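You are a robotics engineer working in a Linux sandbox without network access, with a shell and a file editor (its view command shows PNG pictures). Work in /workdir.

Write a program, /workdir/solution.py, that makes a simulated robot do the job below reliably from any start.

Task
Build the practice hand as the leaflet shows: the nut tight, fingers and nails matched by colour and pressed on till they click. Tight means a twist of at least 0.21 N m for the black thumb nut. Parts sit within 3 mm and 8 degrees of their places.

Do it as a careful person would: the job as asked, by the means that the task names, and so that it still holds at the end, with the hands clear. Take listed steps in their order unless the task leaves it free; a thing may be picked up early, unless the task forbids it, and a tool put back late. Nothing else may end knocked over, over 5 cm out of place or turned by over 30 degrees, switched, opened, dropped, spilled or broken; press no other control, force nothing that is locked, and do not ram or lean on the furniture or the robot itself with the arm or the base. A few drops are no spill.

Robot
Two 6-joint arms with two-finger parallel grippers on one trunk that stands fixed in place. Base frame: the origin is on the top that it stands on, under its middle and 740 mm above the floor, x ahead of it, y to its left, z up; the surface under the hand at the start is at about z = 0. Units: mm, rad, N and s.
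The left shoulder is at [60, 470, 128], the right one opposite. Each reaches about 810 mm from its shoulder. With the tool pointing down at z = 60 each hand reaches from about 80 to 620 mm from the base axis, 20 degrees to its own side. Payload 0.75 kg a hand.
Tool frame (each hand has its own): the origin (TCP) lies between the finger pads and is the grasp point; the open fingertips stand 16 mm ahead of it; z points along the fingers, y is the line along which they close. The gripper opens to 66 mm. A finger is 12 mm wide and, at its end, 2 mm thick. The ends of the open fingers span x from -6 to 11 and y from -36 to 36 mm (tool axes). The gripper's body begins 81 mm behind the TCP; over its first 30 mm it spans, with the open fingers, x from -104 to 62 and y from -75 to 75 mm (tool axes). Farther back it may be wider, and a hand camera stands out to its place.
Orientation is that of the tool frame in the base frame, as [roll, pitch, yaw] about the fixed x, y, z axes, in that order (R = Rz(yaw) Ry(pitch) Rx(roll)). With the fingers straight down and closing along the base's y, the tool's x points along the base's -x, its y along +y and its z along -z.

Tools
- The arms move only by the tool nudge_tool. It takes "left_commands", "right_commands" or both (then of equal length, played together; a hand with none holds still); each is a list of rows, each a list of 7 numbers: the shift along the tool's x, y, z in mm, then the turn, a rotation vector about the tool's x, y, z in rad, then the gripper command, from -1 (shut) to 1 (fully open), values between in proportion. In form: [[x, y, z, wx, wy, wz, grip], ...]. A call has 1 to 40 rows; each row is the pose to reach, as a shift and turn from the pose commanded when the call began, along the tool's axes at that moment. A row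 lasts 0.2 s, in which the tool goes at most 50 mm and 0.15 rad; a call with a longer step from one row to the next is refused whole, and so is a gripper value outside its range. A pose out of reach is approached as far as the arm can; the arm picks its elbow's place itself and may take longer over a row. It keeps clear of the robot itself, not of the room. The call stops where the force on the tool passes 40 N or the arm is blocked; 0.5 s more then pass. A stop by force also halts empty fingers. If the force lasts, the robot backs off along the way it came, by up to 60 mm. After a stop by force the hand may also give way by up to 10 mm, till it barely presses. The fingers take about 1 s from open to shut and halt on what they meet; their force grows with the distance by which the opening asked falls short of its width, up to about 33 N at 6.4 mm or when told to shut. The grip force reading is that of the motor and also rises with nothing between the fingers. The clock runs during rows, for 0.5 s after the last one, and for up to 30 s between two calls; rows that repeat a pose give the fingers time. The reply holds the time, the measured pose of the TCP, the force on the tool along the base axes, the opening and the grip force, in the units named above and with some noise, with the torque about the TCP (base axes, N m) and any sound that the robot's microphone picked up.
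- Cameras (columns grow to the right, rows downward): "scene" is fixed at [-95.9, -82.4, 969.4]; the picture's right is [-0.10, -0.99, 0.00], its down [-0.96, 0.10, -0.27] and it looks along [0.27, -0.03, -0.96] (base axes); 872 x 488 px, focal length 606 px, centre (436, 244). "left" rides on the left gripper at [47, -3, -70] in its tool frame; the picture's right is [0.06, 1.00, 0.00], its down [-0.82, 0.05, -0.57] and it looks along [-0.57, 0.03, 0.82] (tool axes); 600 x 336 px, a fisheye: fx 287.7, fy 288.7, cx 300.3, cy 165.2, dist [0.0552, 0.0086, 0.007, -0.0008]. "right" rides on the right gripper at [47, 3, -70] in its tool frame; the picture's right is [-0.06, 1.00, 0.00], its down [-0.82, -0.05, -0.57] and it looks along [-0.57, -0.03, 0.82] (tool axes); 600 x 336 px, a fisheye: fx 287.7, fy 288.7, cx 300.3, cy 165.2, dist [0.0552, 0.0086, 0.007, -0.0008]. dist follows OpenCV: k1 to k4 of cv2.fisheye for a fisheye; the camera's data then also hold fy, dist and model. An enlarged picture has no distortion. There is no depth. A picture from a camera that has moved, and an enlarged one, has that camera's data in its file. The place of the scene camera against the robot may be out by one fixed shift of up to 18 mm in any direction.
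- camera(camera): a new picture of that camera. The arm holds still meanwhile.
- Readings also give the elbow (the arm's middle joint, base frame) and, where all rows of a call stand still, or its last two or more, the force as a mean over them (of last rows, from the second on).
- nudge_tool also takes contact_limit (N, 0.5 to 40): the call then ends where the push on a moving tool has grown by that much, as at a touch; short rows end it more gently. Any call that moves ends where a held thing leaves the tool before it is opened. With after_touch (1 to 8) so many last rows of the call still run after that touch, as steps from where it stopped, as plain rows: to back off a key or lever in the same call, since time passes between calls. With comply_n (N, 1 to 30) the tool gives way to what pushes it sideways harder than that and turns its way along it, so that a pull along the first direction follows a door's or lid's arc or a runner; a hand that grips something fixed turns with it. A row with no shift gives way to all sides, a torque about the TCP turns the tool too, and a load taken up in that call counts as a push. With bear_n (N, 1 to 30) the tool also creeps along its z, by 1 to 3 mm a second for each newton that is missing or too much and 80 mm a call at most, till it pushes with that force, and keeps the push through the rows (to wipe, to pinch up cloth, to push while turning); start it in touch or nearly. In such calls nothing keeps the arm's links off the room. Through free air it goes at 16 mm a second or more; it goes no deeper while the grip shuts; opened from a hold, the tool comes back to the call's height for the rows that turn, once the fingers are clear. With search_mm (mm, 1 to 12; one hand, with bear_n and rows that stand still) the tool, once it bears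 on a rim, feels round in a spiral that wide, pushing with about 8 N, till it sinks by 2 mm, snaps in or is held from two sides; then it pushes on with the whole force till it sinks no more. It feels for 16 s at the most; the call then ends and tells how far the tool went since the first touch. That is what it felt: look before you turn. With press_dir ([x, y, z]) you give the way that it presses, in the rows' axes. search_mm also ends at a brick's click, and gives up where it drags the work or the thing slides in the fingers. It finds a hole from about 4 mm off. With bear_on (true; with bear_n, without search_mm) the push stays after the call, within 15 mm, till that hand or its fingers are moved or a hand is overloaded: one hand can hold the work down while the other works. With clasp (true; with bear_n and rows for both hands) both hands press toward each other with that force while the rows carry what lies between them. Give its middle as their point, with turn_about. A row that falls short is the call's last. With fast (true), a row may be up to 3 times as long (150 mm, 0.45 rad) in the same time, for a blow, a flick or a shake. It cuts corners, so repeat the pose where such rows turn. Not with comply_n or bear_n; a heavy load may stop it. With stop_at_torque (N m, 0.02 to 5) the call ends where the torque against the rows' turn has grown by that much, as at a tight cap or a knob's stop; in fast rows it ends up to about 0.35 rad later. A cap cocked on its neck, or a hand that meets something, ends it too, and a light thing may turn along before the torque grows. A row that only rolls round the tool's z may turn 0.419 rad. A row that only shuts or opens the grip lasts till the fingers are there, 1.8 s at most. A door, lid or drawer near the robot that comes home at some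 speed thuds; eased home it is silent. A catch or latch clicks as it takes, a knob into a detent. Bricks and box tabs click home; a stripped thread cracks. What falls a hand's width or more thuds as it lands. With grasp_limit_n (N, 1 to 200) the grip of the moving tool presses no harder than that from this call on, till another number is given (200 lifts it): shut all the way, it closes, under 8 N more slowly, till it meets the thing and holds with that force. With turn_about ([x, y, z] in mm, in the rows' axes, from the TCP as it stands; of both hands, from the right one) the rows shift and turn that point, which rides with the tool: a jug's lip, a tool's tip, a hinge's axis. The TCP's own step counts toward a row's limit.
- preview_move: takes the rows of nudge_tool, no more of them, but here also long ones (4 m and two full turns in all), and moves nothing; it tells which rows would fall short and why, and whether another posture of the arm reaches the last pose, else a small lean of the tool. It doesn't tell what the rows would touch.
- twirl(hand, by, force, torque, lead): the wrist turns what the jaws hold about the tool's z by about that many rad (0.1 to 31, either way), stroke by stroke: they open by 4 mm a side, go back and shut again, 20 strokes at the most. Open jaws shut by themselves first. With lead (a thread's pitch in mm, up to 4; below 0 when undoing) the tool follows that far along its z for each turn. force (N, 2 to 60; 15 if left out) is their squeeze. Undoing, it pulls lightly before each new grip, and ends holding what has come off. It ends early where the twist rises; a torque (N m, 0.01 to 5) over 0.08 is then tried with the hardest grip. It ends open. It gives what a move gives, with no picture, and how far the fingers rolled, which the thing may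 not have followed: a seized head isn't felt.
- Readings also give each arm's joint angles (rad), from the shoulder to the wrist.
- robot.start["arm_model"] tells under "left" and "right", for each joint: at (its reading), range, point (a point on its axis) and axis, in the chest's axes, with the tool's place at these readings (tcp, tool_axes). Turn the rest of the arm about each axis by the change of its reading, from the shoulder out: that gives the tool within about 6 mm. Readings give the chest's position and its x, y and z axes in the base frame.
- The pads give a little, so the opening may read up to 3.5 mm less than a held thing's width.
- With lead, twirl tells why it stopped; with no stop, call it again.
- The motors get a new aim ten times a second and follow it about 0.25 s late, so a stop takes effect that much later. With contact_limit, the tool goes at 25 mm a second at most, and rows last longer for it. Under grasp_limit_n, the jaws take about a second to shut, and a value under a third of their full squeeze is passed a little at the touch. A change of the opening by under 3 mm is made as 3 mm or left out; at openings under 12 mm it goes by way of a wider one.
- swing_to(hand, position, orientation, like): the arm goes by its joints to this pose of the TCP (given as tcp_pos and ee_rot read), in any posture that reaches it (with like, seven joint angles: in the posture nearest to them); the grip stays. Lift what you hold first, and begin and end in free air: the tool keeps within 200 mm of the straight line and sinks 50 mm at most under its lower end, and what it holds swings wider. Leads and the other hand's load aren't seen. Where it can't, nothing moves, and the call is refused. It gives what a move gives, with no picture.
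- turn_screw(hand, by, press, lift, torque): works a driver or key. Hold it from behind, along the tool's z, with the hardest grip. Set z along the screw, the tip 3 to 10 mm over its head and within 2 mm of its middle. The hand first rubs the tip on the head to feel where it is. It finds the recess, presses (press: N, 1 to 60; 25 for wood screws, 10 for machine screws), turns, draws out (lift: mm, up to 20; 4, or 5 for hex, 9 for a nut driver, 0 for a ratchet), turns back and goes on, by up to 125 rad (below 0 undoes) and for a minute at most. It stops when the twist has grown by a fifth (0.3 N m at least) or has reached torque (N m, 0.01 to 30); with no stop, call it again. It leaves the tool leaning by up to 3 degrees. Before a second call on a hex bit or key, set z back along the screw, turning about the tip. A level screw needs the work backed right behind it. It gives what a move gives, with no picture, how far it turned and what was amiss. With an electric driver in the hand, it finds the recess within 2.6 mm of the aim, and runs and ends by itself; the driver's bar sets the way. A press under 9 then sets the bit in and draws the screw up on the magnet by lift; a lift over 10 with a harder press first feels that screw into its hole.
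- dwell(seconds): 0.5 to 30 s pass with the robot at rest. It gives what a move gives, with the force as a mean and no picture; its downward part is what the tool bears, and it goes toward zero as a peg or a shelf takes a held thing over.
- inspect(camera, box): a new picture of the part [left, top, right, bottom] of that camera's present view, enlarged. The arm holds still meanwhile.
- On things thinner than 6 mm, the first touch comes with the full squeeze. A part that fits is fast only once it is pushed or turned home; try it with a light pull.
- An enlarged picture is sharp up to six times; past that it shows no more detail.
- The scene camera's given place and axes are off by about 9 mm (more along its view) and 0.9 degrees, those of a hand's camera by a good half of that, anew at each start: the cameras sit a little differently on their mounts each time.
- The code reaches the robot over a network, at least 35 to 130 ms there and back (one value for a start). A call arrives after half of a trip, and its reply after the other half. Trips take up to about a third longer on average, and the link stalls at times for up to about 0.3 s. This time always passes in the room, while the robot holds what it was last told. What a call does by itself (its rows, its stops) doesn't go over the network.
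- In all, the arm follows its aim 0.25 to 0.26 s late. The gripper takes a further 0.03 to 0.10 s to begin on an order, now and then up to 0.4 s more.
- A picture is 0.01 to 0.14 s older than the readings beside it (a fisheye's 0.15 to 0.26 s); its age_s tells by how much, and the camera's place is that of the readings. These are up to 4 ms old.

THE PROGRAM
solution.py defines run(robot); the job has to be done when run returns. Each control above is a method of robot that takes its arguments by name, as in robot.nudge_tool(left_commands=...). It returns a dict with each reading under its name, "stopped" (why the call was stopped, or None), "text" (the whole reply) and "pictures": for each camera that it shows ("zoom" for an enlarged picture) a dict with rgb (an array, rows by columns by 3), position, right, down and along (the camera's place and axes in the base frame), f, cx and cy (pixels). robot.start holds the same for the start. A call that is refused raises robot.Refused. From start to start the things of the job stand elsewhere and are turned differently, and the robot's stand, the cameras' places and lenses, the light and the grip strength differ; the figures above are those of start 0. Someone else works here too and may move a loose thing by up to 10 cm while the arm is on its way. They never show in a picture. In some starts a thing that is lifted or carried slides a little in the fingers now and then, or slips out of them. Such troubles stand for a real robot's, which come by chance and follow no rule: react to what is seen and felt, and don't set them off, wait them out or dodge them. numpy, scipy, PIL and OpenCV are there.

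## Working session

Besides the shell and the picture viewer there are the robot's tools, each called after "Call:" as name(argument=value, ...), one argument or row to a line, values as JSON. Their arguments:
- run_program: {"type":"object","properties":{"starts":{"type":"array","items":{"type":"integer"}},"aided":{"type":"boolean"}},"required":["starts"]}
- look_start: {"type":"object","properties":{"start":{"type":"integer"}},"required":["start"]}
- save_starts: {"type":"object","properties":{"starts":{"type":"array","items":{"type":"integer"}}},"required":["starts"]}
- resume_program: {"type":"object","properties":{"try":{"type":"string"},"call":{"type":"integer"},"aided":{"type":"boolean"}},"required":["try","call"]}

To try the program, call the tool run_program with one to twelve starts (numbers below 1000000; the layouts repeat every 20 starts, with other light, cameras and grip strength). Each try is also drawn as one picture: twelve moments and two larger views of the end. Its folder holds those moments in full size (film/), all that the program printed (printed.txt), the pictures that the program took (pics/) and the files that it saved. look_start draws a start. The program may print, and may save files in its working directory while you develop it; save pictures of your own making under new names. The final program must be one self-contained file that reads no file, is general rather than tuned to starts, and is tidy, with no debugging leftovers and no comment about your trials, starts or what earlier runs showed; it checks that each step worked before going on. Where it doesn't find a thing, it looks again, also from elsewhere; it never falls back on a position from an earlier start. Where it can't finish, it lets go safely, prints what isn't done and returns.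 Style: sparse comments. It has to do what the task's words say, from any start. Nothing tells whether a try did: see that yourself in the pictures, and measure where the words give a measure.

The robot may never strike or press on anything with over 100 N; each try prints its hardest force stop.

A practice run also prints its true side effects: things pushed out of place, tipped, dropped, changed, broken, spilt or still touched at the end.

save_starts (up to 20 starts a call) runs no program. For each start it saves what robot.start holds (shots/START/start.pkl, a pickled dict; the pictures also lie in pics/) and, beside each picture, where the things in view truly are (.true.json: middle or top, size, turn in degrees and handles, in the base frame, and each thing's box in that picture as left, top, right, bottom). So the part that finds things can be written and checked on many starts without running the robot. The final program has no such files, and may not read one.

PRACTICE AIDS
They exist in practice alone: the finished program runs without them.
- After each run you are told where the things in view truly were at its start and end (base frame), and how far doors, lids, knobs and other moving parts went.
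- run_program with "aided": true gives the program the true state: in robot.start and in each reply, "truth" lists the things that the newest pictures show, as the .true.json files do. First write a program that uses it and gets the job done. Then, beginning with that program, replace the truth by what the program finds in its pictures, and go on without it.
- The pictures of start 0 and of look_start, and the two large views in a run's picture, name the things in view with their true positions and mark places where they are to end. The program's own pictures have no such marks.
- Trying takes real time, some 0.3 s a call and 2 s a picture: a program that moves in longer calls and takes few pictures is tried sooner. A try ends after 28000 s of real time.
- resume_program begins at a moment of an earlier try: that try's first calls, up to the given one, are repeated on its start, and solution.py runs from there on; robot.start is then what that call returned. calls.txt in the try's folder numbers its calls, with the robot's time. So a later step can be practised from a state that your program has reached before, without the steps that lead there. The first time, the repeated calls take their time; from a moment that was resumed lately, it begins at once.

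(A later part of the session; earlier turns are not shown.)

```bash
cd /workdir/src; wc -l *.py; cat mk.sh; cat geo.py; cat arm.py
```

```text
  208 arm.py
   75 dbg.py
  132 find.py
  109 geo.py
  186 job.py
    2 lib.py
  138 parts.py
   28 t_blk.py
   10 t_cal.py
   19 t_id.py
  311 vision.py
 1218 total
#!/bin/bash
cd /workdir/src; cat geo.py vision.py parts.py arm.py find.py job.py dbg.py "$1" > ../solution.py; python3 -m py_compile ../solution.py
import cv2
import numpy as np
from scipy.optimize import least_squares
from scipy.spatial import ConvexHull
from scipy.spatial.transform import Rotation as Rot

# ---------------------------------------------------------------- geometry

DEG = np.pi / 180


def rotv(v):
    return Rot.from_rotvec(v).as_matrix()


def logr(R):
    return Rot.from_matrix(R).as_rotvec()


def rx(a):
    return rotv([a, 0, 0])


def ry(a):
    return rotv([0, a, 0])


def rz(a):
    return rotv([0, 0, a])


def pose(R=np.eye(3), p=(0, 0, 0)):
    T = np.eye(4)
    T[:3, :3], T[:3, 3] = R, p
    return T


def shift(x=0., y=0., z=0.):
    return pose(p=(x, y, z))


def flat(x, y, z, yaw=0.):
    return pose(rz(yaw), (x, y, z))


def inv(T):
    return pose(T[:3, :3].T, -T[:3, :3].T @ T[:3, 3])


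def apply(T, P):
    return np.asarray(P, float) @ T[:3, :3].T + T[:3, 3]


def twist(v):
    return pose(rotv(v[3:]), v[:3])


def untwist(T):
    return np.r_[T[:3, 3], logr(T[:3, :3])]


def yaw_of(T):
    return np.arctan2(T[1, 0] - T[0, 1], T[0, 0] + T[1, 1])


def tilt_of(T):
    return np.arccos(np.clip(T[2, 2], -1, 1))


def wrap(a):
    return (a + np.pi) % (2 * np.pi) - np.pi


def norm(v):
    return float(np.linalg.norm(v))


def unit(v):
    v = np.asarray(v, float)
    return v / np.maximum(np.linalg.norm(v, axis=-1, keepdims=True), 1e-12)


def ring(x, y, z, r, n=24, phase=0.):
    a = phase + np.arange(n) * 2 * np.pi / n
    return np.c_[x + r * np.cos(a), y + r * np.sin(a), np.full(n, z)]


def rect(x, y, z, length, width, r=0., n=4):
    out = []
    for k, (sx, sy) in enumerate(((1, 1), (-1, 1), (-1, -1), (1, -1))):
        for a in (k + np.linspace(0, 1, n + 1 if r else 1)) * np.pi / 2:
            out.append([x + sx * (length / 2 - r) + r * np.cos(a), y + sy * (width / 2 - r) + r * np.sin(a), z])
    return np.array(out)


def prism(outline, z):
    return np.vstack([outline, np.c_[outline[:, :2], np.full(len(outline), z)]])


def section(x, width, z0, z1, power, y=0.):
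    a = (np.arange(20) + .5) * np.pi / 10
    c, s = (np.sign(v) * np.abs(v) ** power for v in (np.cos(a), np.sin(a)))
    return np.c_[np.full(20, x), y + width / 2 * c, (z0 + z1) / 2 + (z1 - z0) / 2 * s]


def turned(R, about):
    return pose(R, np.asarray(about, float) - R @ about)


# ---------------------------------------------------------------- the arms

DOWN = pose(np.diag([-1., 1, -1]))
TIP = np.array([.5, 0, 16])
UPPER, FORE, HAND, CROOK = np.hypot(60, 300), 300, 200, np.arctan2(60, 300)
LOW = np.array([-3.0, -1.75, .45, -1.5, .15, -3.02])
HIGH = np.array([3.0, 1.19, 3.05, 1.5, 2.17, 3.02])


class Trouble(Exception):
    pass


def forward(q, jacobian=False):
    """The tool's pose from the shoulder."""
    R, p, axes, points = np.eye(3), np.zeros(3), [], []
    for angle, axis, link in zip(q, (2, 1, 1, 2, 1, 2), ((0, 0, 0), (60, 0, 300), (0, 0, FORE), (0, 0, 0), (0, 0, 0), (0, 0, HAND))):
        axes.append(R[:, axis])
        points.append(p)
        c, s = np.cos(angle), np.sin(angle)
        R = R @ ([[c, -s, 0], [s, c, 0], [0, 0, 1]] if axis == 2 else [[c, 0, s], [0, 1, 0], [-s, 0, c]])
        p = p + R @ link
    return np.vstack([np.cross(axes, p - np.array(points)).T, np.array(axes).T]) if jacobian else pose(R, p)


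def inverse(T):
    x, y, z = T[:3, 3] - HAND * T[:3, 2]
    bend = np.arccos(np.clip((x * x + y * y + z * z - UPPER ** 2 - FORE ** 2) / (2 * UPPER * FORE), -1, 1))
    waist, elbow = np.arctan2(y, x), bend + CROOK
    shoulder = np.arctan2(np.hypot(x, y), z) - np.arctan2(FORE * np.sin(bend), UPPER + FORE * np.cos(bend)) - CROOK
    M = (rz(waist) @ ry(shoulder + elbow)).T @ T[:3, :3]
    return np.array([waist, shoulder, elbow, np.arctan2(M[1, 2], M[0, 2]), np.arccos(np.clip(M[2, 2], -1, 1)),
                     np.arctan2(M[2, 1], -M[2, 0])])


def down(x, y, z, yaw=0., lean=0.):
    """Tool pose with the fingertips at x, y, z; at yaw 0 the camera is on the -x side, and lean lowers it."""
    return flat(x, y, z, yaw) @ pose(ry(-lean)) @ DOWN @ shift(*-TIP)


class Arm:
    """q: motor angles as read; aim: as commanded. base, offset and mount turn them into true poses."""

    def __init__(self, robot, name):
        self.robot, self.name, self.side = robot, name, 1 if name == "left" else -1
        self.shoulder = shift(60, 470 * self.side, 128)
        self.lens = robot.start["pictures"][name]
        self.given_mount = pose(ry(-35.08 * DEG) @ rz(np.pi / 2), (47, -2.7 * self.side, -70))
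        self.given_mount[:3, :3] = rz(-3.425 * DEG * self.side) @ self.given_mount[:3, :3]
        self.base, self.offset, self.mount = self.shoulder, np.zeros(6), self.given_mount
        self.slack = np.array([[-2.5, -30, -12, -3, -7, -4], [2.5, -3, 3, 3, 7, 4]]) / 1000
        self.take(robot.start)
        self.aim, self.adrift, self.grip, self.squeeze = self.q, True, self.width / 33 - 1, 200

    def take(self, reply):
        R = Rot.from_euler("xyz", reply[self.name + "_ee_rot"]).as_matrix()
        self.q = inverse(inv(self.shoulder) @ pose(R, reply[self.name + "_tcp_pos"]))
        self.width = reply[self.name + "_width"]
        self.force = np.array(reply.get(self.name + "_mean force", reply[self.name + "_force"]))
        self.torque = np.array(reply[self.name + "_torque"])
        self.reply = reply
        return reply

    def pose_at(self, q):
        return self.base @ forward(q + self.offset)

    @property
    def tool(self):
        return self.pose_at(self.q)

    @property
    def tip(self):
        return apply(self.tool, TIP)

    def solve(self, T):
        q = inverse(inv(self.base) @ T) - self.offset
        q[5] = wrap(q[5])
        return q

    def margin(self, T):
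        """How far (rad) the joints stay from their limits at this pose."""
        q = self.solve(T)
        return min(np.minimum(q - LOW, HIGH - q).min(), q[2] + self.offset[2] - LOW[2])

    def send(self, path, **options):
        back = inv(forward(self.aim))
        rows = [[*untwist(back @ forward(q)).tolist(), float(self.grip)] for q in path]
        reply = self.take(self.robot.nudge_tool(**{self.name + "_commands": rows}, **options))
        self.aim = np.array(path[-1])
        if reply["stopped"] or "out of reach" in reply["text"] or "bear_n" in options:
            self.lose_aim()
        return reply

    def lose_aim(self):
        self.aim, self.adrift = self.q + self.slack.mean(0), True

    def resync(self):
        """After a stop the commanded pose is unknown; a swing to where the tool is sets it anew."""
        if self.adrift:
            aim = np.clip(self.q + self.slack.mean(0), -3.04, 3.04)
            T = self.shoulder @ forward(aim)
            like = np.insert(aim * ([-1, 1, 1, -1, 1, -1] if self.side > 0 else 1), 2, 0)
            try:
                self.take(self.robot.swing_to(hand=self.name, position=T[:3, 3].tolist(), like=like.tolist(),
                                              orientation=Rot.from_matrix(T[:3, :3]).as_euler("xyz").tolist()))
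                self.aim, self.adrift = aim, False
            except self.robot.Refused:
                pass

    def line(self, start, T, speed):
        """Motor angles, a row each, that take the fingertips straight to T; the roll stays within its range."""
        A, goal = self.pose_at(start), np.clip(self.solve(T), LOW - .02, HIGH + .02)
        a, b = apply(A, TIP), apply(T, TIP)
        n = int(1.5 * max(norm(b - a) / speed, np.abs(goal - start).max() / .09, norm(logr(A[:3, :3].T @ T[:3, :3])) / .11)) + 1
        path = []
        for s in np.arange(1, n) / n:
            s = s * s * (3 - 2 * s)
            z = unit(A[:3, 2] * (1 - s) + T[:3, 2] * s)
            x = unit(np.cross([0, 1, .01], z))
            q = self.solve(pose(np.c_[x, np.cross(z, x), z], a * (1 - s) + b * s - TIP[2] * z))
            path.append(np.r_[q[:5], start[5] * (1 - s) + goal[5] * s])
        return path + [goal]

    def play(self, path, **options):
        rows, last = [], self.aim
        for q in path:
            step = untwist(inv(forward(last)) @ forward(q))
            n = int(max(norm(step[:3]) / 45, norm(step[3:]) / .14)) + 1
            rows += [last + (q - last) * k / n for k in range(1, n + 1)]
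            last = q
        for k in range(0, len(rows), 40):
            reply = self.send(rows[k:k + 40], **options)
            if reply["stopped"]:
                break
        return reply

    def move(self, *poses, speed=36., hold=1):
        """Through the poses in free air; each joint's command runs ahead by its friction."""
        path = [self.q]
        for T in poses:
            path += self.line(path[-1], T, speed)
        path = np.array(path)
        lag, aims = self.aim - self.q, []
        for step, q in zip(np.diff(path, axis=0), path[1:]):
            lag = np.clip(lag + 2 * step, np.minimum(self.slack[0], lag), np.maximum(self.slack[1], lag))
            aims.append(q + lag)
        reply = self.play(aims + aims[-1:] * hold)
        if not self.adrift:
            late = path[-1] - path[max(len(path) - 5, 0)]
            self.learn(np.where(np.abs(late) > .02, late, 0))
        return not reply["stopped"]

    def learn(self, moved):
        lag = self.aim - self.q
        self.slack = np.array([np.where(moved < -.0012, lag, np.minimum(self.slack[0], lag)),
                               np.where(moved > .0012, lag, np.maximum(self.slack[1], lag))])
        width = np.clip(self.slack[1] - self.slack[0], .6 * PLAY, 1.5 * PLAY)
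        nearer_top = np.where(np.abs(moved) > .0012, moved > 0, lag > self.slack.mean(0))
        self.slack = np.where(nearer_top, [self.slack[1] - width, self.slack[1]], [self.slack[0], self.slack[0] + width])

    def step(self, change):
        """Moves some joints by a little; the others are left held by their friction."""
        before, lag = self.q, self.aim - self.q
        edge = np.where(change > 0, self.slack[1], self.slack[0])
        edge = np.where(np.abs(edge - lag) > .002, lag + .85 * (edge - lag), edge)
        ease = .2 * (self.slack[1] - self.slack[0])
        aim = before + np.where(change == 0, np.clip(lag, self.slack[0] + ease, self.slack[1] - ease), change + edge)
        self.send([aim, aim])
        self.learn(self.q - before)

    def settle(self, T, point=TIP, within=.25, tries=10):
        """Brings a point of the tool to where it is at T: height by the shoulder, the rest by the wrist."""
        for k in range(tries):
            miss = np.r_[apply(T, point) - apply(self.tool, point), logr(T[:3, :3] @ self.tool[:3, :3].T)]
            rough = norm(miss[3:5]) > .8 * DEG or norm(miss[:2]) > 2
            if not rough and norm(miss[:2]) < within and abs(miss[2]) < 3 * within and abs(miss[5]) < 1.2 * within * DEG:
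                return True
            if rough:
                change = self.solve(T) - self.q
                change[np.abs(change) < .002] = 0
            else:
                J = forward(self.q + self.offset, True)
                J = np.vstack([self.base[:3, :3] @ J[:3], self.base[:3, :3] @ J[3:]])
                J[:3] += np.cross(J[3:].T, self.tool[:3, :3] @ point).T
                joints, rows = ([1, 3, 4, 5], [0, 1, 2, 5]) if abs(miss[2]) > 2 * within else ([3, 4, 5], [0, 1, 5])
                change = np.zeros(6)
                change[joints] = np.linalg.solve(J[np.ix_(rows, joints)], miss[rows])
                change[np.abs(change) < [1, 0, 1, within / 500, within / 500, within / 100]] = 0
            self.step(change)
        return False

    def jaws_to(self, width, squeeze=None):
        self.grip = float(np.clip(width / 33 - 1, -1, 1))
        options = {} if squeeze in (None, self.squeeze) else {"grasp_limit_n": squeeze}
        self.squeeze = squeeze or self.squeeze
        self.send([self.aim] * 3, **options)

    def look(self, *regions, wide=False):
        """An enlarged picture for each set of points; q follows what the picture's own reading says."""
        boxes = [fisheye_box(self.lens, apply(inv(self.tool @ self.mount), P)) for P in regions] + [[0, 0, 600, 336]] * wide
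        shots = [self.robot.inspect(camera=self.name, box=box)["pictures"]["zoom"] for box in boxes]
        self.q = inverse(inv(self.shoulder) @ camera_pose(shots[0]) @ inv(self.given_mount))
        return View([Picture(p) for p in shots], self.tool @ self.mount, [(jaws(self.width, None), self.tool)])


PLAY = np.array([5, 30, 15, 6, 14, 8]) / 1000
```

```bash
cd /workdir/src; cat vision.py; cat parts.py
```

```text
# ---------------------------------------------------------------- pictures

class Picture:
    def __init__(self, p):
        self.f, self.centre = p["f"], np.array([p["cx"], p["cy"]]) - .5
        self.log = np.log(cv2.GaussianBlur(p["rgb"].astype(np.float32), (0, 0), .8) + 12)
        self.size = np.array(p["rgb"].shape[1::-1])

    def project(self, X):
        return X[..., :2] / np.maximum(X[..., 2:], 1e-3) * self.f + self.centre

    def shows(self, p, border=4):
        return (p > border).all(-1) & (p < self.size - border).all(-1)

    def read(self, p):
        p = p.astype(np.float32)
        return cv2.remap(self.log, p[..., 0], p[..., 1], cv2.INTER_LINEAR, borderMode=cv2.BORDER_REPLICATE)


class View:
    """Pictures from one camera pose, with the (features, pose) pairs that may stand in their way."""

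    def __init__(self, pictures, cam, others=()):
        self.pictures, self.cam, self.others = sorted(pictures, key=lambda p: -p.f), cam, list(others)

    def behind(self, others):
        return View(self.pictures, self.cam, self.others + list(others))

    def colours(self, P):
        X = apply(inv(self.cam), P).reshape(-1, 3)
        out = np.full(X.shape, np.nan, np.float32)
        todo = np.flatnonzero(X[:, 2] > 5)
        for pic in self.pictures:
            p = pic.project(X[todo])
            ok = pic.shows(p, 1)
            p = np.rint(p[ok]).astype(int)
            out[todo[ok]] = pic.log[p[:, 1], p[:, 0]]
            todo = todo[~ok]
        return out.reshape(np.shape(P))


def camera_pose(p):
    return pose(Rot.from_matrix(np.array([p["right"], p["down"], p["along"]]).T).as_matrix(), p["position"])


def fisheye_pixel(c, u, v):
    r = max(np.hypot(u, v), 1e-9)
    t = np.arctan(r)
    d = t * np.polyval([*c["dist"][::-1], 1], t * t) / r
    return c["cx"] + c["f"] * u * d, c["cy"] + c["fy"] * v * d


def fisheye_ray(c, x, y):
    a, b = (x - c["cx"]) / c["f"], (y - c["cy"]) / c["fy"]
    t = d = max(np.hypot(a, b), 1e-9)
    for _ in range(8):
        t = d / np.polyval([*c["dist"][::-1], 1], t * t)
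    return a * np.tan(t) / d, b * np.tan(t) / d


def fisheye_box(c, X):
    """A strip of the fisheye picture whose enlargement, a square, holds the camera-frame points."""
    uv = np.clip(X[:, :2] / np.maximum(X[:, 2:], 5), -1.5, 1.5)
    lo, hi = uv.min(0), uv.max(0)
    u, v = (lo + hi) / 2
    v = np.clip(v, -.58, .58)
    s = min(max(hi[0] - u, hi[1] - v, v - lo[1], .14), 1.6)
    u = np.clip(u, s - 1.65, 1.65 - s)
    x0, x1, y = fisheye_pixel(c, u - s, v)[0], fisheye_pixel(c, u + s, v)[0], fisheye_pixel(c, u, v)[1]
    gain = .7 * c["f"] / (1 + u * u + v * v + s * s)
    for _ in range(14):
        y, x0 = np.clip(y, 5, 331), np.clip(x0, 0, 585)
        x1 = np.clip(x1, x0 + 12, 600)
        box = [x0, y - 5, x1, y + 5]
        P = np.array([fisheye_ray(c, a, b) for a in box[::2] for b in box[1::2]])
        x0 += gain * (u - s - P[:, 0].min())
        x1 += gain * (u + s - P[:, 0].max())
        y += gain * (v - (P[:, 1].min() + P[:, 1].max()) / 2)
    return [int(round(k)) for k in box]


# ---------------------------------------------------------------- edge fitting

class Feature:
    """A flat loop, or the outline of a convex solid. Outward across its edge, tone . log(rgb) rises;
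    blend is the weight of a change of any kind. Without a tone it only hides things."""

    def __init__(self, name, verts, tone=None, solid=True, step=1.5, sigma=.08, keep=None, blend=0.):
        self.name, self.verts, self.tone, self.solid = name, np.asarray(verts, float), tone, solid
        self.step, self.sigma, self.keep, self.blend = step, sigma, keep, blend
        self.planes = np.unique(ConvexHull(self.verts).equations.round(5), axis=0) if solid else None

    def moved(self, T):
        keep = self.keep and (lambda P: self.keep(apply(inv(T), P)))
        return Feature(self.name, apply(T, self.verts), self.tone, self.solid, self.step, self.sigma, keep, self.blend)

    def outline(self, T):
        """Vertices in clockwise order in the picture, for the part at T in the camera's frame."""
        X = apply(T, self.verts)
        d = unit(X.mean(0))
        if (X @ d).min() < 1:
            return None
        if not self.solid:
            facing = unit(np.cross(X - X[0], np.roll(X, -1, 0) - X[0]).sum(0)) @ d < -.15
            return self.verts[::-1] if facing else None
        a = unit(np.cross([0, 1, .01], d))
        return self.verts[ConvexHull(np.c_[X @ a, X @ np.cross(d, a)] / (X @ d)[:, None]).vertices]

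    def samples(self, T):
        V = None if self.tone is None else self.outline(T)
        if V is None:
            return np.zeros((0, 3)), np.zeros((0, 3))
        P, along = walk(V, self.step)
        ok = self.keep(P) if self.keep else slice(None)
        return P[ok], along[ok]


def walk(V, step):
    sides = np.roll(V, -1, 0) - V
    ends = np.r_[0, np.cumsum(np.linalg.norm(sides, axis=1))]
    n = max(int(ends[-1] / step), 6)
    s = (np.arange(n) + .5) * ends[-1] / n
    k = np.searchsorted(ends, s) - 1
    return V[k] + unit(sides[k]) * (s - ends[k])[:, None], unit(sides[k])


def hidden(X, things, margin=.4, skip=None):
    """Which camera-frame points lie behind a solid of the (features, pose) pairs."""
    out = np.zeros(len(X), bool)
    near = 1 - (4 * margin + .5) / np.linalg.norm(X, axis=1)
    for feats, T in things:
        back = inv(T)
        eye, P = back[:3, 3], apply(back, X)
        for f in feats:
            if f.solid and f is not skip:
                a = f.planes[:, :3] @ eye + f.planes[:, 3] - margin
                b = (P - eye) @ f.planes[:, :3].T
                t = -a / np.where(np.abs(b) < 1e-9, 1e-9, b)
                enter = np.where(b < 0, t, 0).max(1)
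                out |= (enter < np.where(b >= 0, t, np.inf).min(1)) & (enter < near)
    return out


def sample_edges(view, feats, T, margin):
    """Rows of: point, direction, tone, blend, sigma and feature number, for the edges in sight."""
    back = inv(view.cam)
    rows = [np.zeros((0, 12))]
    for k, f in enumerate(feats):
        P, along = f.samples(back @ T)
        if len(P):
            ok = ~hidden(apply(back @ T, P), [(feats, back @ T)], .1, f)
            rows.append(np.c_[P, along, np.tile([*f.tone, f.blend, f.sigma, k], (len(P), 1))][ok])
    S = np.vstack(rows)
    X = apply(back @ T, S[:, :3])
    return S[(X[:, 2] > 10) & ~hidden(X, [(f, back @ U) for f, U in view.others], margin)]


def find_edges(view, S, T, reach):
    """Searches across each sampled edge, reach mm either way; gives the plane through the eye and what it finds."""
    T = inv(view.cam) @ T
    X, X2 = apply(T, S[:, :3]), apply(T, S[:, :3] + .1 * S[:, 3:6])
    n = len(X)
    plane, strength, grain, seen = np.zeros((n, 3)), np.zeros(n), np.ones(n), np.zeros(n, bool)
    for pic in view.pictures:
        k = np.flatnonzero(pic.shows(pic.project(X)) & ~seen)
        if len(k) == 0:
            continue
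        seen[k] = True
        p = pic.project(X[k])
        t = unit(pic.project(X2[k]) - p)
        out = np.c_[t[:, 1], -t[:, 0]]
        m = unit(np.cross(X[k], X2[k]))
        px_mm = pic.f / X[k, 2] / np.hypot(m[:, 0], m[:, 1])
        span = np.maximum(reach * px_mm, 2.5)
        half = int(np.clip(span.max(), 5, 24))
        step = np.maximum(span / half, .5)
        line = p[:, None] + (np.arange(-half - 2, half + 3) * step[:, None])[..., None] * out[:, None]
        profile = sum(pic.read(line + a * t[:, None]) for a in (-1.5, 0, 1.5)) / 3
        g = (profile[:, 2:] - profile[:, :-2]) / np.minimum(step, 1.5)[:, None, None]
        g = np.einsum("nsc,nc->ns", g, S[k, 6:9]) + S[k, 9:10] * np.sqrt(np.square(g).mean(2))
        peak = np.where((g[:, 1:-1] >= g[:, :-2]) & (g[:, 1:-1] >= g[:, 2:]), g[:, 1:-1], 0)
        best = np.argmax(peak * np.exp(-.7 * (np.arange(-half, half + 1) / half) ** 2), 1)
        r = np.arange(len(k))
        a, b, c = g[r, best], g[r, best + 1], g[r, best + 2]
        d = (best - half + np.clip((c - a) / np.maximum(2 * (2 * b - a - c), 1e-6), -.5, .5)) * step
        q = (p + d[:, None] * out - pic.centre) / pic.f
        plane[k] = unit(np.c_[out, -(q * out).sum(1)])
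        strength[k], grain[k] = peak[r, best], np.maximum(step / 2, 1) / px_mm
    return plane @ view.cam[:3, :3].T, strength, grain, seen


class Fit:
    def __init__(self, T, cov, names, good):
        self.T, self.cov, self.names, self.good = T, cov, names, good

    def count(self, *names):
        return int(self.good[np.isin(self.names, names)].sum() if names else self.good.sum())

    def share(self, *names):
        return self.count(*names) / max(np.isin(self.names, names).sum() if names else len(self.names), 6)

    def spread(self, point=(0, 0, 0)):
        J = np.c_[np.eye(3), np.cross(np.eye(3), point).T]
        return np.sqrt(np.diag(J @ self.cov @ J.T))


def fit(views, feats, T, prior, reach=3., centre=None, pivot=(0, 0, 0)):
    """Refines a part's pose T. prior: sigmas (mm, degrees) of the pivot about the pose centre, in the part's axes."""
    A = np.eye(6)
    A[:3, 3:] = np.cross(np.eye(3), pivot).T
    W0 = A.T @ np.diag(1 / np.square(np.r_[prior[:3], np.multiply(prior[3:], DEG)])) @ A
    centre = T if centre is None else centre
    reaches = [reach, reach]
    while reaches[-1] > .5:
        reaches.append(max(reaches[-1] * .55, .5))
    for reach in reaches + [.5]:
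        rows = []
        for view in views:
            S = sample_edges(view, feats, T, .3 + reach / 3)
            m, strength, grain, seen = find_edges(view, S, T, reach)
            rows.append(np.c_[S[:, :3], m, m @ view.cam[:3, 3], np.hypot(S[:, 10], .35 * grain),
                              np.clip(strength / EDGE_FLOOR - 1, 0, 1), S[:, 11]][seen])
        E = np.vstack(rows)
        P, m, level, sigma, trust = E[:, :3], E[:, 3:6], E[:, 6], E[:, 7], E[:, 8]
        for cut in (2 * reach, reach, reach * .6, reach * .4):
            e = (apply(T, P) * m).sum(1) - level
            w = trust * np.clip(1 - (e / np.maximum(cut, 3 * sigma)) ** 2, 0, 1) ** 2 / (sigma ** 2 + (reach / 10) ** 2)
            local = m @ T[:3, :3]
            J = np.c_[local, np.cross(P, local)]
            H = J.T @ (J * w[:, None]) / 4 + W0
            T = T @ twist(-np.linalg.solve(H, J.T @ (w * e) / 4 + W0 @ untwist(inv(centre) @ T)))
    names = np.array([f.name for f in feats])[E[:, 9].astype(int)]
    return Fit(T, np.linalg.inv(H), names, (trust > .3) & (np.abs(e) < 2.5 * sigma))


EDGE_FLOOR = .04


# ---------------------------------------------------------------- coarse search

def probes(loop, gap, tone, n, weight=1., keep=None):
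    """Rows of: point inside, point outside, tone and weight, round an anticlockwise flat loop."""
    P, along = walk(loop, np.linalg.norm(np.roll(loop, -1, 0) - loop, axis=1).sum() / (n + .5))
    out = np.cross(along, [0, 0, 1]) * gap
    rows = np.c_[P - out, P + out, np.tile([*tone, 0], (len(P), 1))]
    rows = rows[keep(P)] if keep else rows
    rows[:, 9] = weight / len(rows)
    return rows


def contrast(view, rows, poses):
    """How well the probes match at each pose, from -1 to 1."""
    out = []
    for k in range(0, len(poses), 2000):
        T = poses[k:k + 2000]
        a, b = (view.colours(P @ T[:, :3, :3].transpose(0, 2, 1) + T[:, None, :3, 3]) for P in (rows[:, :3], rows[:, 3:6]))
        c = np.nan_to_num(np.einsum("npc,pc->np", b - a, rows[:, 6:9]))
        out.append(np.tanh(c / .25) @ rows[:, 9] / rows[:, 9].sum())
    return np.concatenate(out)


def scatter(sigma, n, about=(0, 0, 0)):
    v = RANDOM.normal(size=(n, 6)) * np.r_[sigma[:3], np.multiply(sigma[3:], DEG)]
    v[0] = 0
    D = np.tile(np.eye(4), (n, 1, 1))
    D[:, :3, :3] = Rot.from_rotvec(v[:, 3:]).as_matrix()
    D[:, :3, 3] = v[:, :3] + about - D[:, :3, :3] @ np.asarray(about, float)
    return D


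def best_poses(view, rows, poses, count, apart):
    """Numbers of the best matching poses that differ from each other."""
    score = contrast(view, rows, poses)
    order = np.argsort(-score)[:600]
    marks = rows[::max(len(rows) // 6, 1), :3] @ poses[order, :3, :3].transpose(0, 2, 1) + poses[order, None, :3, 3]
    out = []
    while len(order) and len(out) < count:
        out.append(order[0])
        far = np.linalg.norm(marks - marks[0], axis=2).max(1) > apart
        order, marks = order[far], marks[far]
    return out


def polish(view, rows, T, sigma, about):
    for scale in (1, .6, .35):
        poses = T @ scatter(np.multiply(sigma, scale), 250, about)
        poses = poses[np.argsort(-contrast(view, rows, poses))[:8]]
        T = poses[0] @ twist(np.mean([untwist(inv(poses[0]) @ U) for U in poses], 0))
    return T


def round_spots(view, area, z, radius, tone, count):
    """Middles of the clearest round patches at height z; area is x0, x1, y0, y1."""
    xs, ys = np.meshgrid(np.arange(*area[:2]), np.arange(*area[2:]))
    level = np.einsum("yxc,c->yx", view.colours(np.stack([xs, ys, np.full(xs.shape, z)], -1)), tone)
    pad, gap = int(radius * 1.5 + 3), max(1.5, .3 * radius)
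    level = np.pad(level, pad, constant_values=np.nan)
    score = np.zeros(xs.shape, np.float32)
    for d in ring(0, 0, 0, 1, 12):
        (i, j), (k, m) = (pad + np.rint(d[1::-1] * r).astype(int) for r in (radius - gap, radius + gap))
        c = level[k:k + xs.shape[0], m:m + xs.shape[1]] - level[i:i + xs.shape[0], j:j + xs.shape[1]]
        score += np.tanh(np.nan_to_num(c) / .3)
    score = cv2.GaussianBlur(score, (0, 0), .8)
    peaks = np.argwhere((score >= cv2.dilate(score, np.ones((7, 7), np.uint8))) & (score > 1.5))
    peaks = peaks[np.argsort(-score[tuple(peaks.T)])[:count]]
    return [np.array([xs[i, j], ys[i, j], z]) for i, j in peaks]


RANDOM = np.random.default_rng(0)


# ---------------------------------------------------------------- the parts (mm, each in its own frame)

DARK, LIGHT, SKIN, NONE = (1 / 3,) * 3, (-1 / 3,) * 3, (-.6, 0, .6), (0, 0, 0)
TONES = {"blue": (.6, 0, -.6), "green": (.5, -.7, .2), "yellow": (0, -.7, .7), "orange": (-.6, 0, .6),
         "pink": (-.5, 1, -.5)}
HUES = dict(zip(TONES, (208, 105, 60, 22, 330)))
PEGS = {c: flat(x, y, 0, a * DEG) for c, (x, y, a) in zip(TONES, (
    (-47.1, 48, 122), (-106.5, 35.35, 156), (-113.25, 12.1, 172), (-113.25, -12.1, 188), (-106.5, -35.35, 204)))}
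SLOT_AT = dict(zip(TONES, (38, 54, 63, 57, 40)))
FINGER_WIDTH = dict(zip(TONES, (18.3, 16.7, 16.7, 16.3, 15.1)))
POSTS = ((-86, 20, 37.7), (-86, -20, 37.7), (-66.7, 79.4, 41.7), (-154.9, 56.9, 41.7), (-174.5, 20.8, 41.7),
         (-168.6, -19.85, 41.7), (-142.1, -51.2, 41.7))
PIN, BOARD_TOP, PLATE_TOP, STUD_TOP, NAIL_STAND = -37, 8, 18, 80, 22


class Part:
    """features: what is fitted; probes, marks: what is searched for; keys: features that must match;
    period: the turn after which it looks the same; home: its place in the plate's frame."""

    def __init__(self, name, features, probes, marks, keys, period=360, home=None, colour=None):
        self.name, self.features, self.probes, self.marks = name, features, np.vstack(probes), marks
        self.keys, self.period, self.home, self.colour = keys, period * DEG, home, colour
        V = np.vstack([f.verts for f in features])
        self.hull = V[ConvexHull(V).vertices]
        self.middle = (V.min(0) + V.max(0)) / 2
        self.size = np.linalg.norm(V - self.middle, axis=1).max()

    def match(self, result):
        return np.prod([result.share(*key.split()) for key in self.keys]) ** (1 / len(self.keys))


def hole(x, z, r):
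    return Feature("hole", ring(x, 0, z, r), DARK, False, 1)


def make_plate():
    edge = rect(-84.5, 0, 17.6, 235, 190, 19.8)
    F = [Feature("edge", prism(edge, BOARD_TOP), DARK, step=4, sigma=.15)]
    for x, y, z in POSTS:
        F += [Feature("post", prism(ring(x, y, z - .5, 4.45, 20), 16), DARK, step=2, sigma=.15,
                      keep=lambda P, z=z: (P[:, 2] > 19) & (P[:, 2] < z - 2)),
              Feature("top", ring(x, y, z, 4, 20), LIGHT, False, 2, .2)]
    for x, top, dark in ((0, STUD_TOP, 52), (PIN, 61, 48)):
        F.append(Feature("post", prism(ring(x, 0, top, 4, 20), 16), DARK, step=2, sigma=.15,
                         keep=lambda P, z=dark: (P[:, 2] > 19) & (P[:, 2] < z)))
    return Part("plate", F, [probes(rect(-84.5, 0, 14, 235, 190, 20), gap, DARK, 36) for gap in (5, 14)], [],
                ["edge", "post top"])


def make_block():
    pink = TONES["pink"]
    F = [Feature("edge", prism(rect(0, 0, 19.9, 73.8, 45.8), .1), pink, step=2)]
    F += [hole(x, 20, 4.6) for x in (-18.5, 18.5)]
    P = [probes(rect(0, 0, 13, 74, 46), 6, pink, 24, 2)] + [probes(ring(x, 0, 20, 4.6), 2.5, DARK, 6) for x in (-18.5, 18.5)]
    return Part("pink block", F, P, [((18.5, 0, 20), 4.6, DARK), ((0, 0, 16), 29, pink)], ["edge", "hole"], 180,
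                shift(PIN / 2, 0, PLATE_TOP))


def make_palm():
    back = [section(x, w, 0, h, .12, y) for x, y, w, h in
            ((-10, 0, 55, 22), (-55, -2.3, 73.4, 17.5), (-90, -.3, 80.4, 16.9), (-98, 0, 67, 16.8), (-103.3, 0, 23.6, 16.5))]
    wrist = [section(20.7, 35, 3.3, 18.7, .12), section(15.7, 48.3, 0, 22, .12), section(-12, 50.4, 0, 22, .12)]
    F = [hole(0, 22, 4.48), hole(PIN, 22, 4.48),
         Feature("edge", np.vstack(wrist), SKIN, step=2, sigma=.4, keep=lambda P: P[:, 0] > -3),
         Feature("edge", np.vstack(back), SKIN, step=3, sigma=.4,
                 keep=lambda P: (P[:, 0] < -57) | ((P[:, 1] < 0) & (P[:, 0] < -14))),
         Feature("ball", prism(np.array([[-50, 30, 0], [-31, 44, 0], [-8, 25, 0], [-30, 10, 0]]), 18))]
    P = [probes(ring(x, 0, 22, 4.5), 2.5, DARK, 6, 1.5) for x in (0, PIN)]
    for c, T in PEGS.items():
        peg = np.vstack([rect(0, 0, 10.7, 6.4, 3.5, .2, 2), prism(rect(0, 0, 10.2, 7.4, 4.5, .6, 2), 3.7)])
        F += [Feature("peg", peg, TONES[c], step=.8, keep=lambda P: P[:, 2] > 4.7).moved(T),
              Feature("tab", prism(rect(-.2, 0, 3.7, 24, 12.6, .8, 2), 0), SKIN, sigma=.2, keep=lambda P: P[:, 0] > 0).moved(T)]
        P.append(probes(apply(T, rect(0, 0, 8, 8, 6)), 2.5, TONES[c], 6))
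    return Part("palm", F, P, [((x, 0, 22), 4.5, DARK) for x in (0, PIN)], ["hole", "peg"], home=shift(z=38))


def make_washer():
    F = [Feature("edge", prism(ring(0, 0, 2, 11, 36), 0), NONE, step=1.2, blend=1),
         Feature("hole", ring(0, 0, 2, 4.3), NONE, False, 1, blend=1)]
    P = [probes(ring(0, 0, 2, 11), 2, LIGHT, 12), probes(ring(0, 0, 2, 4.3), 2, DARK, 8)]
    return Part("washer", F, P, [((0, 0, 2), 11, LIGHT), ((0, 0, 2), 4.3, DARK)], ["edge", "hole"], 0, shift(z=60))


def make_nut():
    F = [Feature("edge", prism(ring(0, 0, 15, 14.9, 12), 0), DARK, keep=lambda P: P[:, 2] > 1),
         Feature("hole", ring(0, 0, 15, 4.2), DARK, False, 1, blend=.5)]
    P = [probes(ring(0, 0, 9, 15.5), 5, DARK, 16, 2), probes(ring(0, 0, 15, 4.2), 2, DARK, 8)]
    return Part("thumb nut", F, P, [((0, 0, 9), 15.5, DARK)], ["edge", "hole"], 30, shift(z=62))


def make_finger(c):
    s, w = SLOT_AT[c], FINGER_WIDTH[c]
    body = [section(x, k * w, z0, z1, .66) for x, k, z0, z1 in
            ((-8.6, .75, 2.1, 14.8), (-6.1, 1, 0, 16.6), (s / 2, 1.02, 0, 16.3), (s - 10, .95, 0, 14.3))]
    tip = [section(s + x, k * w, z0, z1, .66) for x, k, z0, z1 in
           ((-12, .95, 0, 12), (4, .94, 0, 12), (8.5, .83, .7, 11.3), (11.7, .43, 3.5, 9.2))]
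    F = [Feature("dot", ring(0, 0, 16.8, 3.95), np.multiply(TONES[c], .7), False, 1, blend=.4),
         Feature("slot", rect(s, 0, 12, 8.4, 4.35), DARK, False, 1, blend=.3),
         Feature("edge", np.vstack(body), SKIN, sigma=.3, keep=lambda P: P[:, 0] < s - 12),
         Feature("edge", np.vstack(tip), SKIN, sigma=.3, keep=lambda P: P[:, 0] > s - 6)]
    P = [probes(ring(0, 0, 16.8, 4), 2, TONES[c], 8), probes(rect(s, 0, 12, 8.4, 4.4), 2, DARK, 8),
         probes(rect(s / 2 + 1.5, 0, 9, s + 21, w + 1, 6), 3.5, SKIN, 16)]
    return Part(c + " finger", F, P, [((0, 0, 16.8), 4, TONES[c]), ((s, 0, 12), 3.2, DARK)], ["dot", "slot"],
                home=shift(z=42) @ PEGS[c], colour=c)


def make_nail(c):
    V = []
    for x in np.array([0, .3, 1, 2.5, 5, 8, 12, 16, 22, 30]) * 29.7 / 30:
        wide, high = (np.sqrt(max(1 - (1 - min(x / r, 1)) ** 2, 1e-4)) for r in (13.2, 7.9))
        wide *= 7.88 * (1 - .06 * max(x / 29.7 - .45, 0))
        V += [[x - NAIL_PEG, wide * np.sign(np.cos(a)) * abs(np.cos(a)) ** .93, .3 + 5.8 * high * abs(np.sin(a)) ** 1.67]
              for a in np.linspace(0, np.pi, 13)]
    V = np.array(V)
    rim = V[ConvexHull(V[:, :2]).vertices] * [1, 1, 0] + [0, 0, 2]
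    return Part(c + " nail", [Feature("edge", V, TONES[c], step=1)], [probes(rim, gap, TONES[c], 20) for gap in (1.5, 3)],
                [((15.5 - NAIL_PEG, 0, 2), 12, TONES[c])], ["edge"], home=shift(z=54) @ PEGS[c] @ shift(SLOT_AT[c]), colour=c)


def jaws(width, tone=DARK):
    """The gripper as its own camera sees it, in the tool's frame."""
    tip = [[x, y, 16] for x in (-5.05, 6) for y in (0, 1.56)]
    end = [[x, y, -14] for x in (-15.85, 10.97) for y in (3.06, 15.13)]
    wedge = tip + [np.multiply(b, 2) - a for a, b in zip(tip, end)]
    root = [[x, y, z] for x in (-30, 24) for y in (7, 44) for z in (-30, -80)]
    F = [Feature("rail", prism(rect(-42, 0, -76, 124, 200), -110))]
    for side in (-1, 1):
        a, b, c = ((np.array(V, float) + [0, width / 2 - .1, 0]) * [1, side, 1] for V in (tip + end, wedge, root))
        F += [Feature("jaw%d" % side, a, tone, step=.7, keep=lambda P: P[:, 2] > -8)] if tone else \
            [Feature("jaw", b), Feature("jaw", c)]
    return F


NAIL_PEG = 10.1
PLATE, BLOCK, PALM, WASHER, NUT = make_plate(), make_block(), make_palm(), make_washer(), make_nut()
FINGERS, NAILS = [make_finger(c) for c in TONES], [make_nail(c) for c in TONES]
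```

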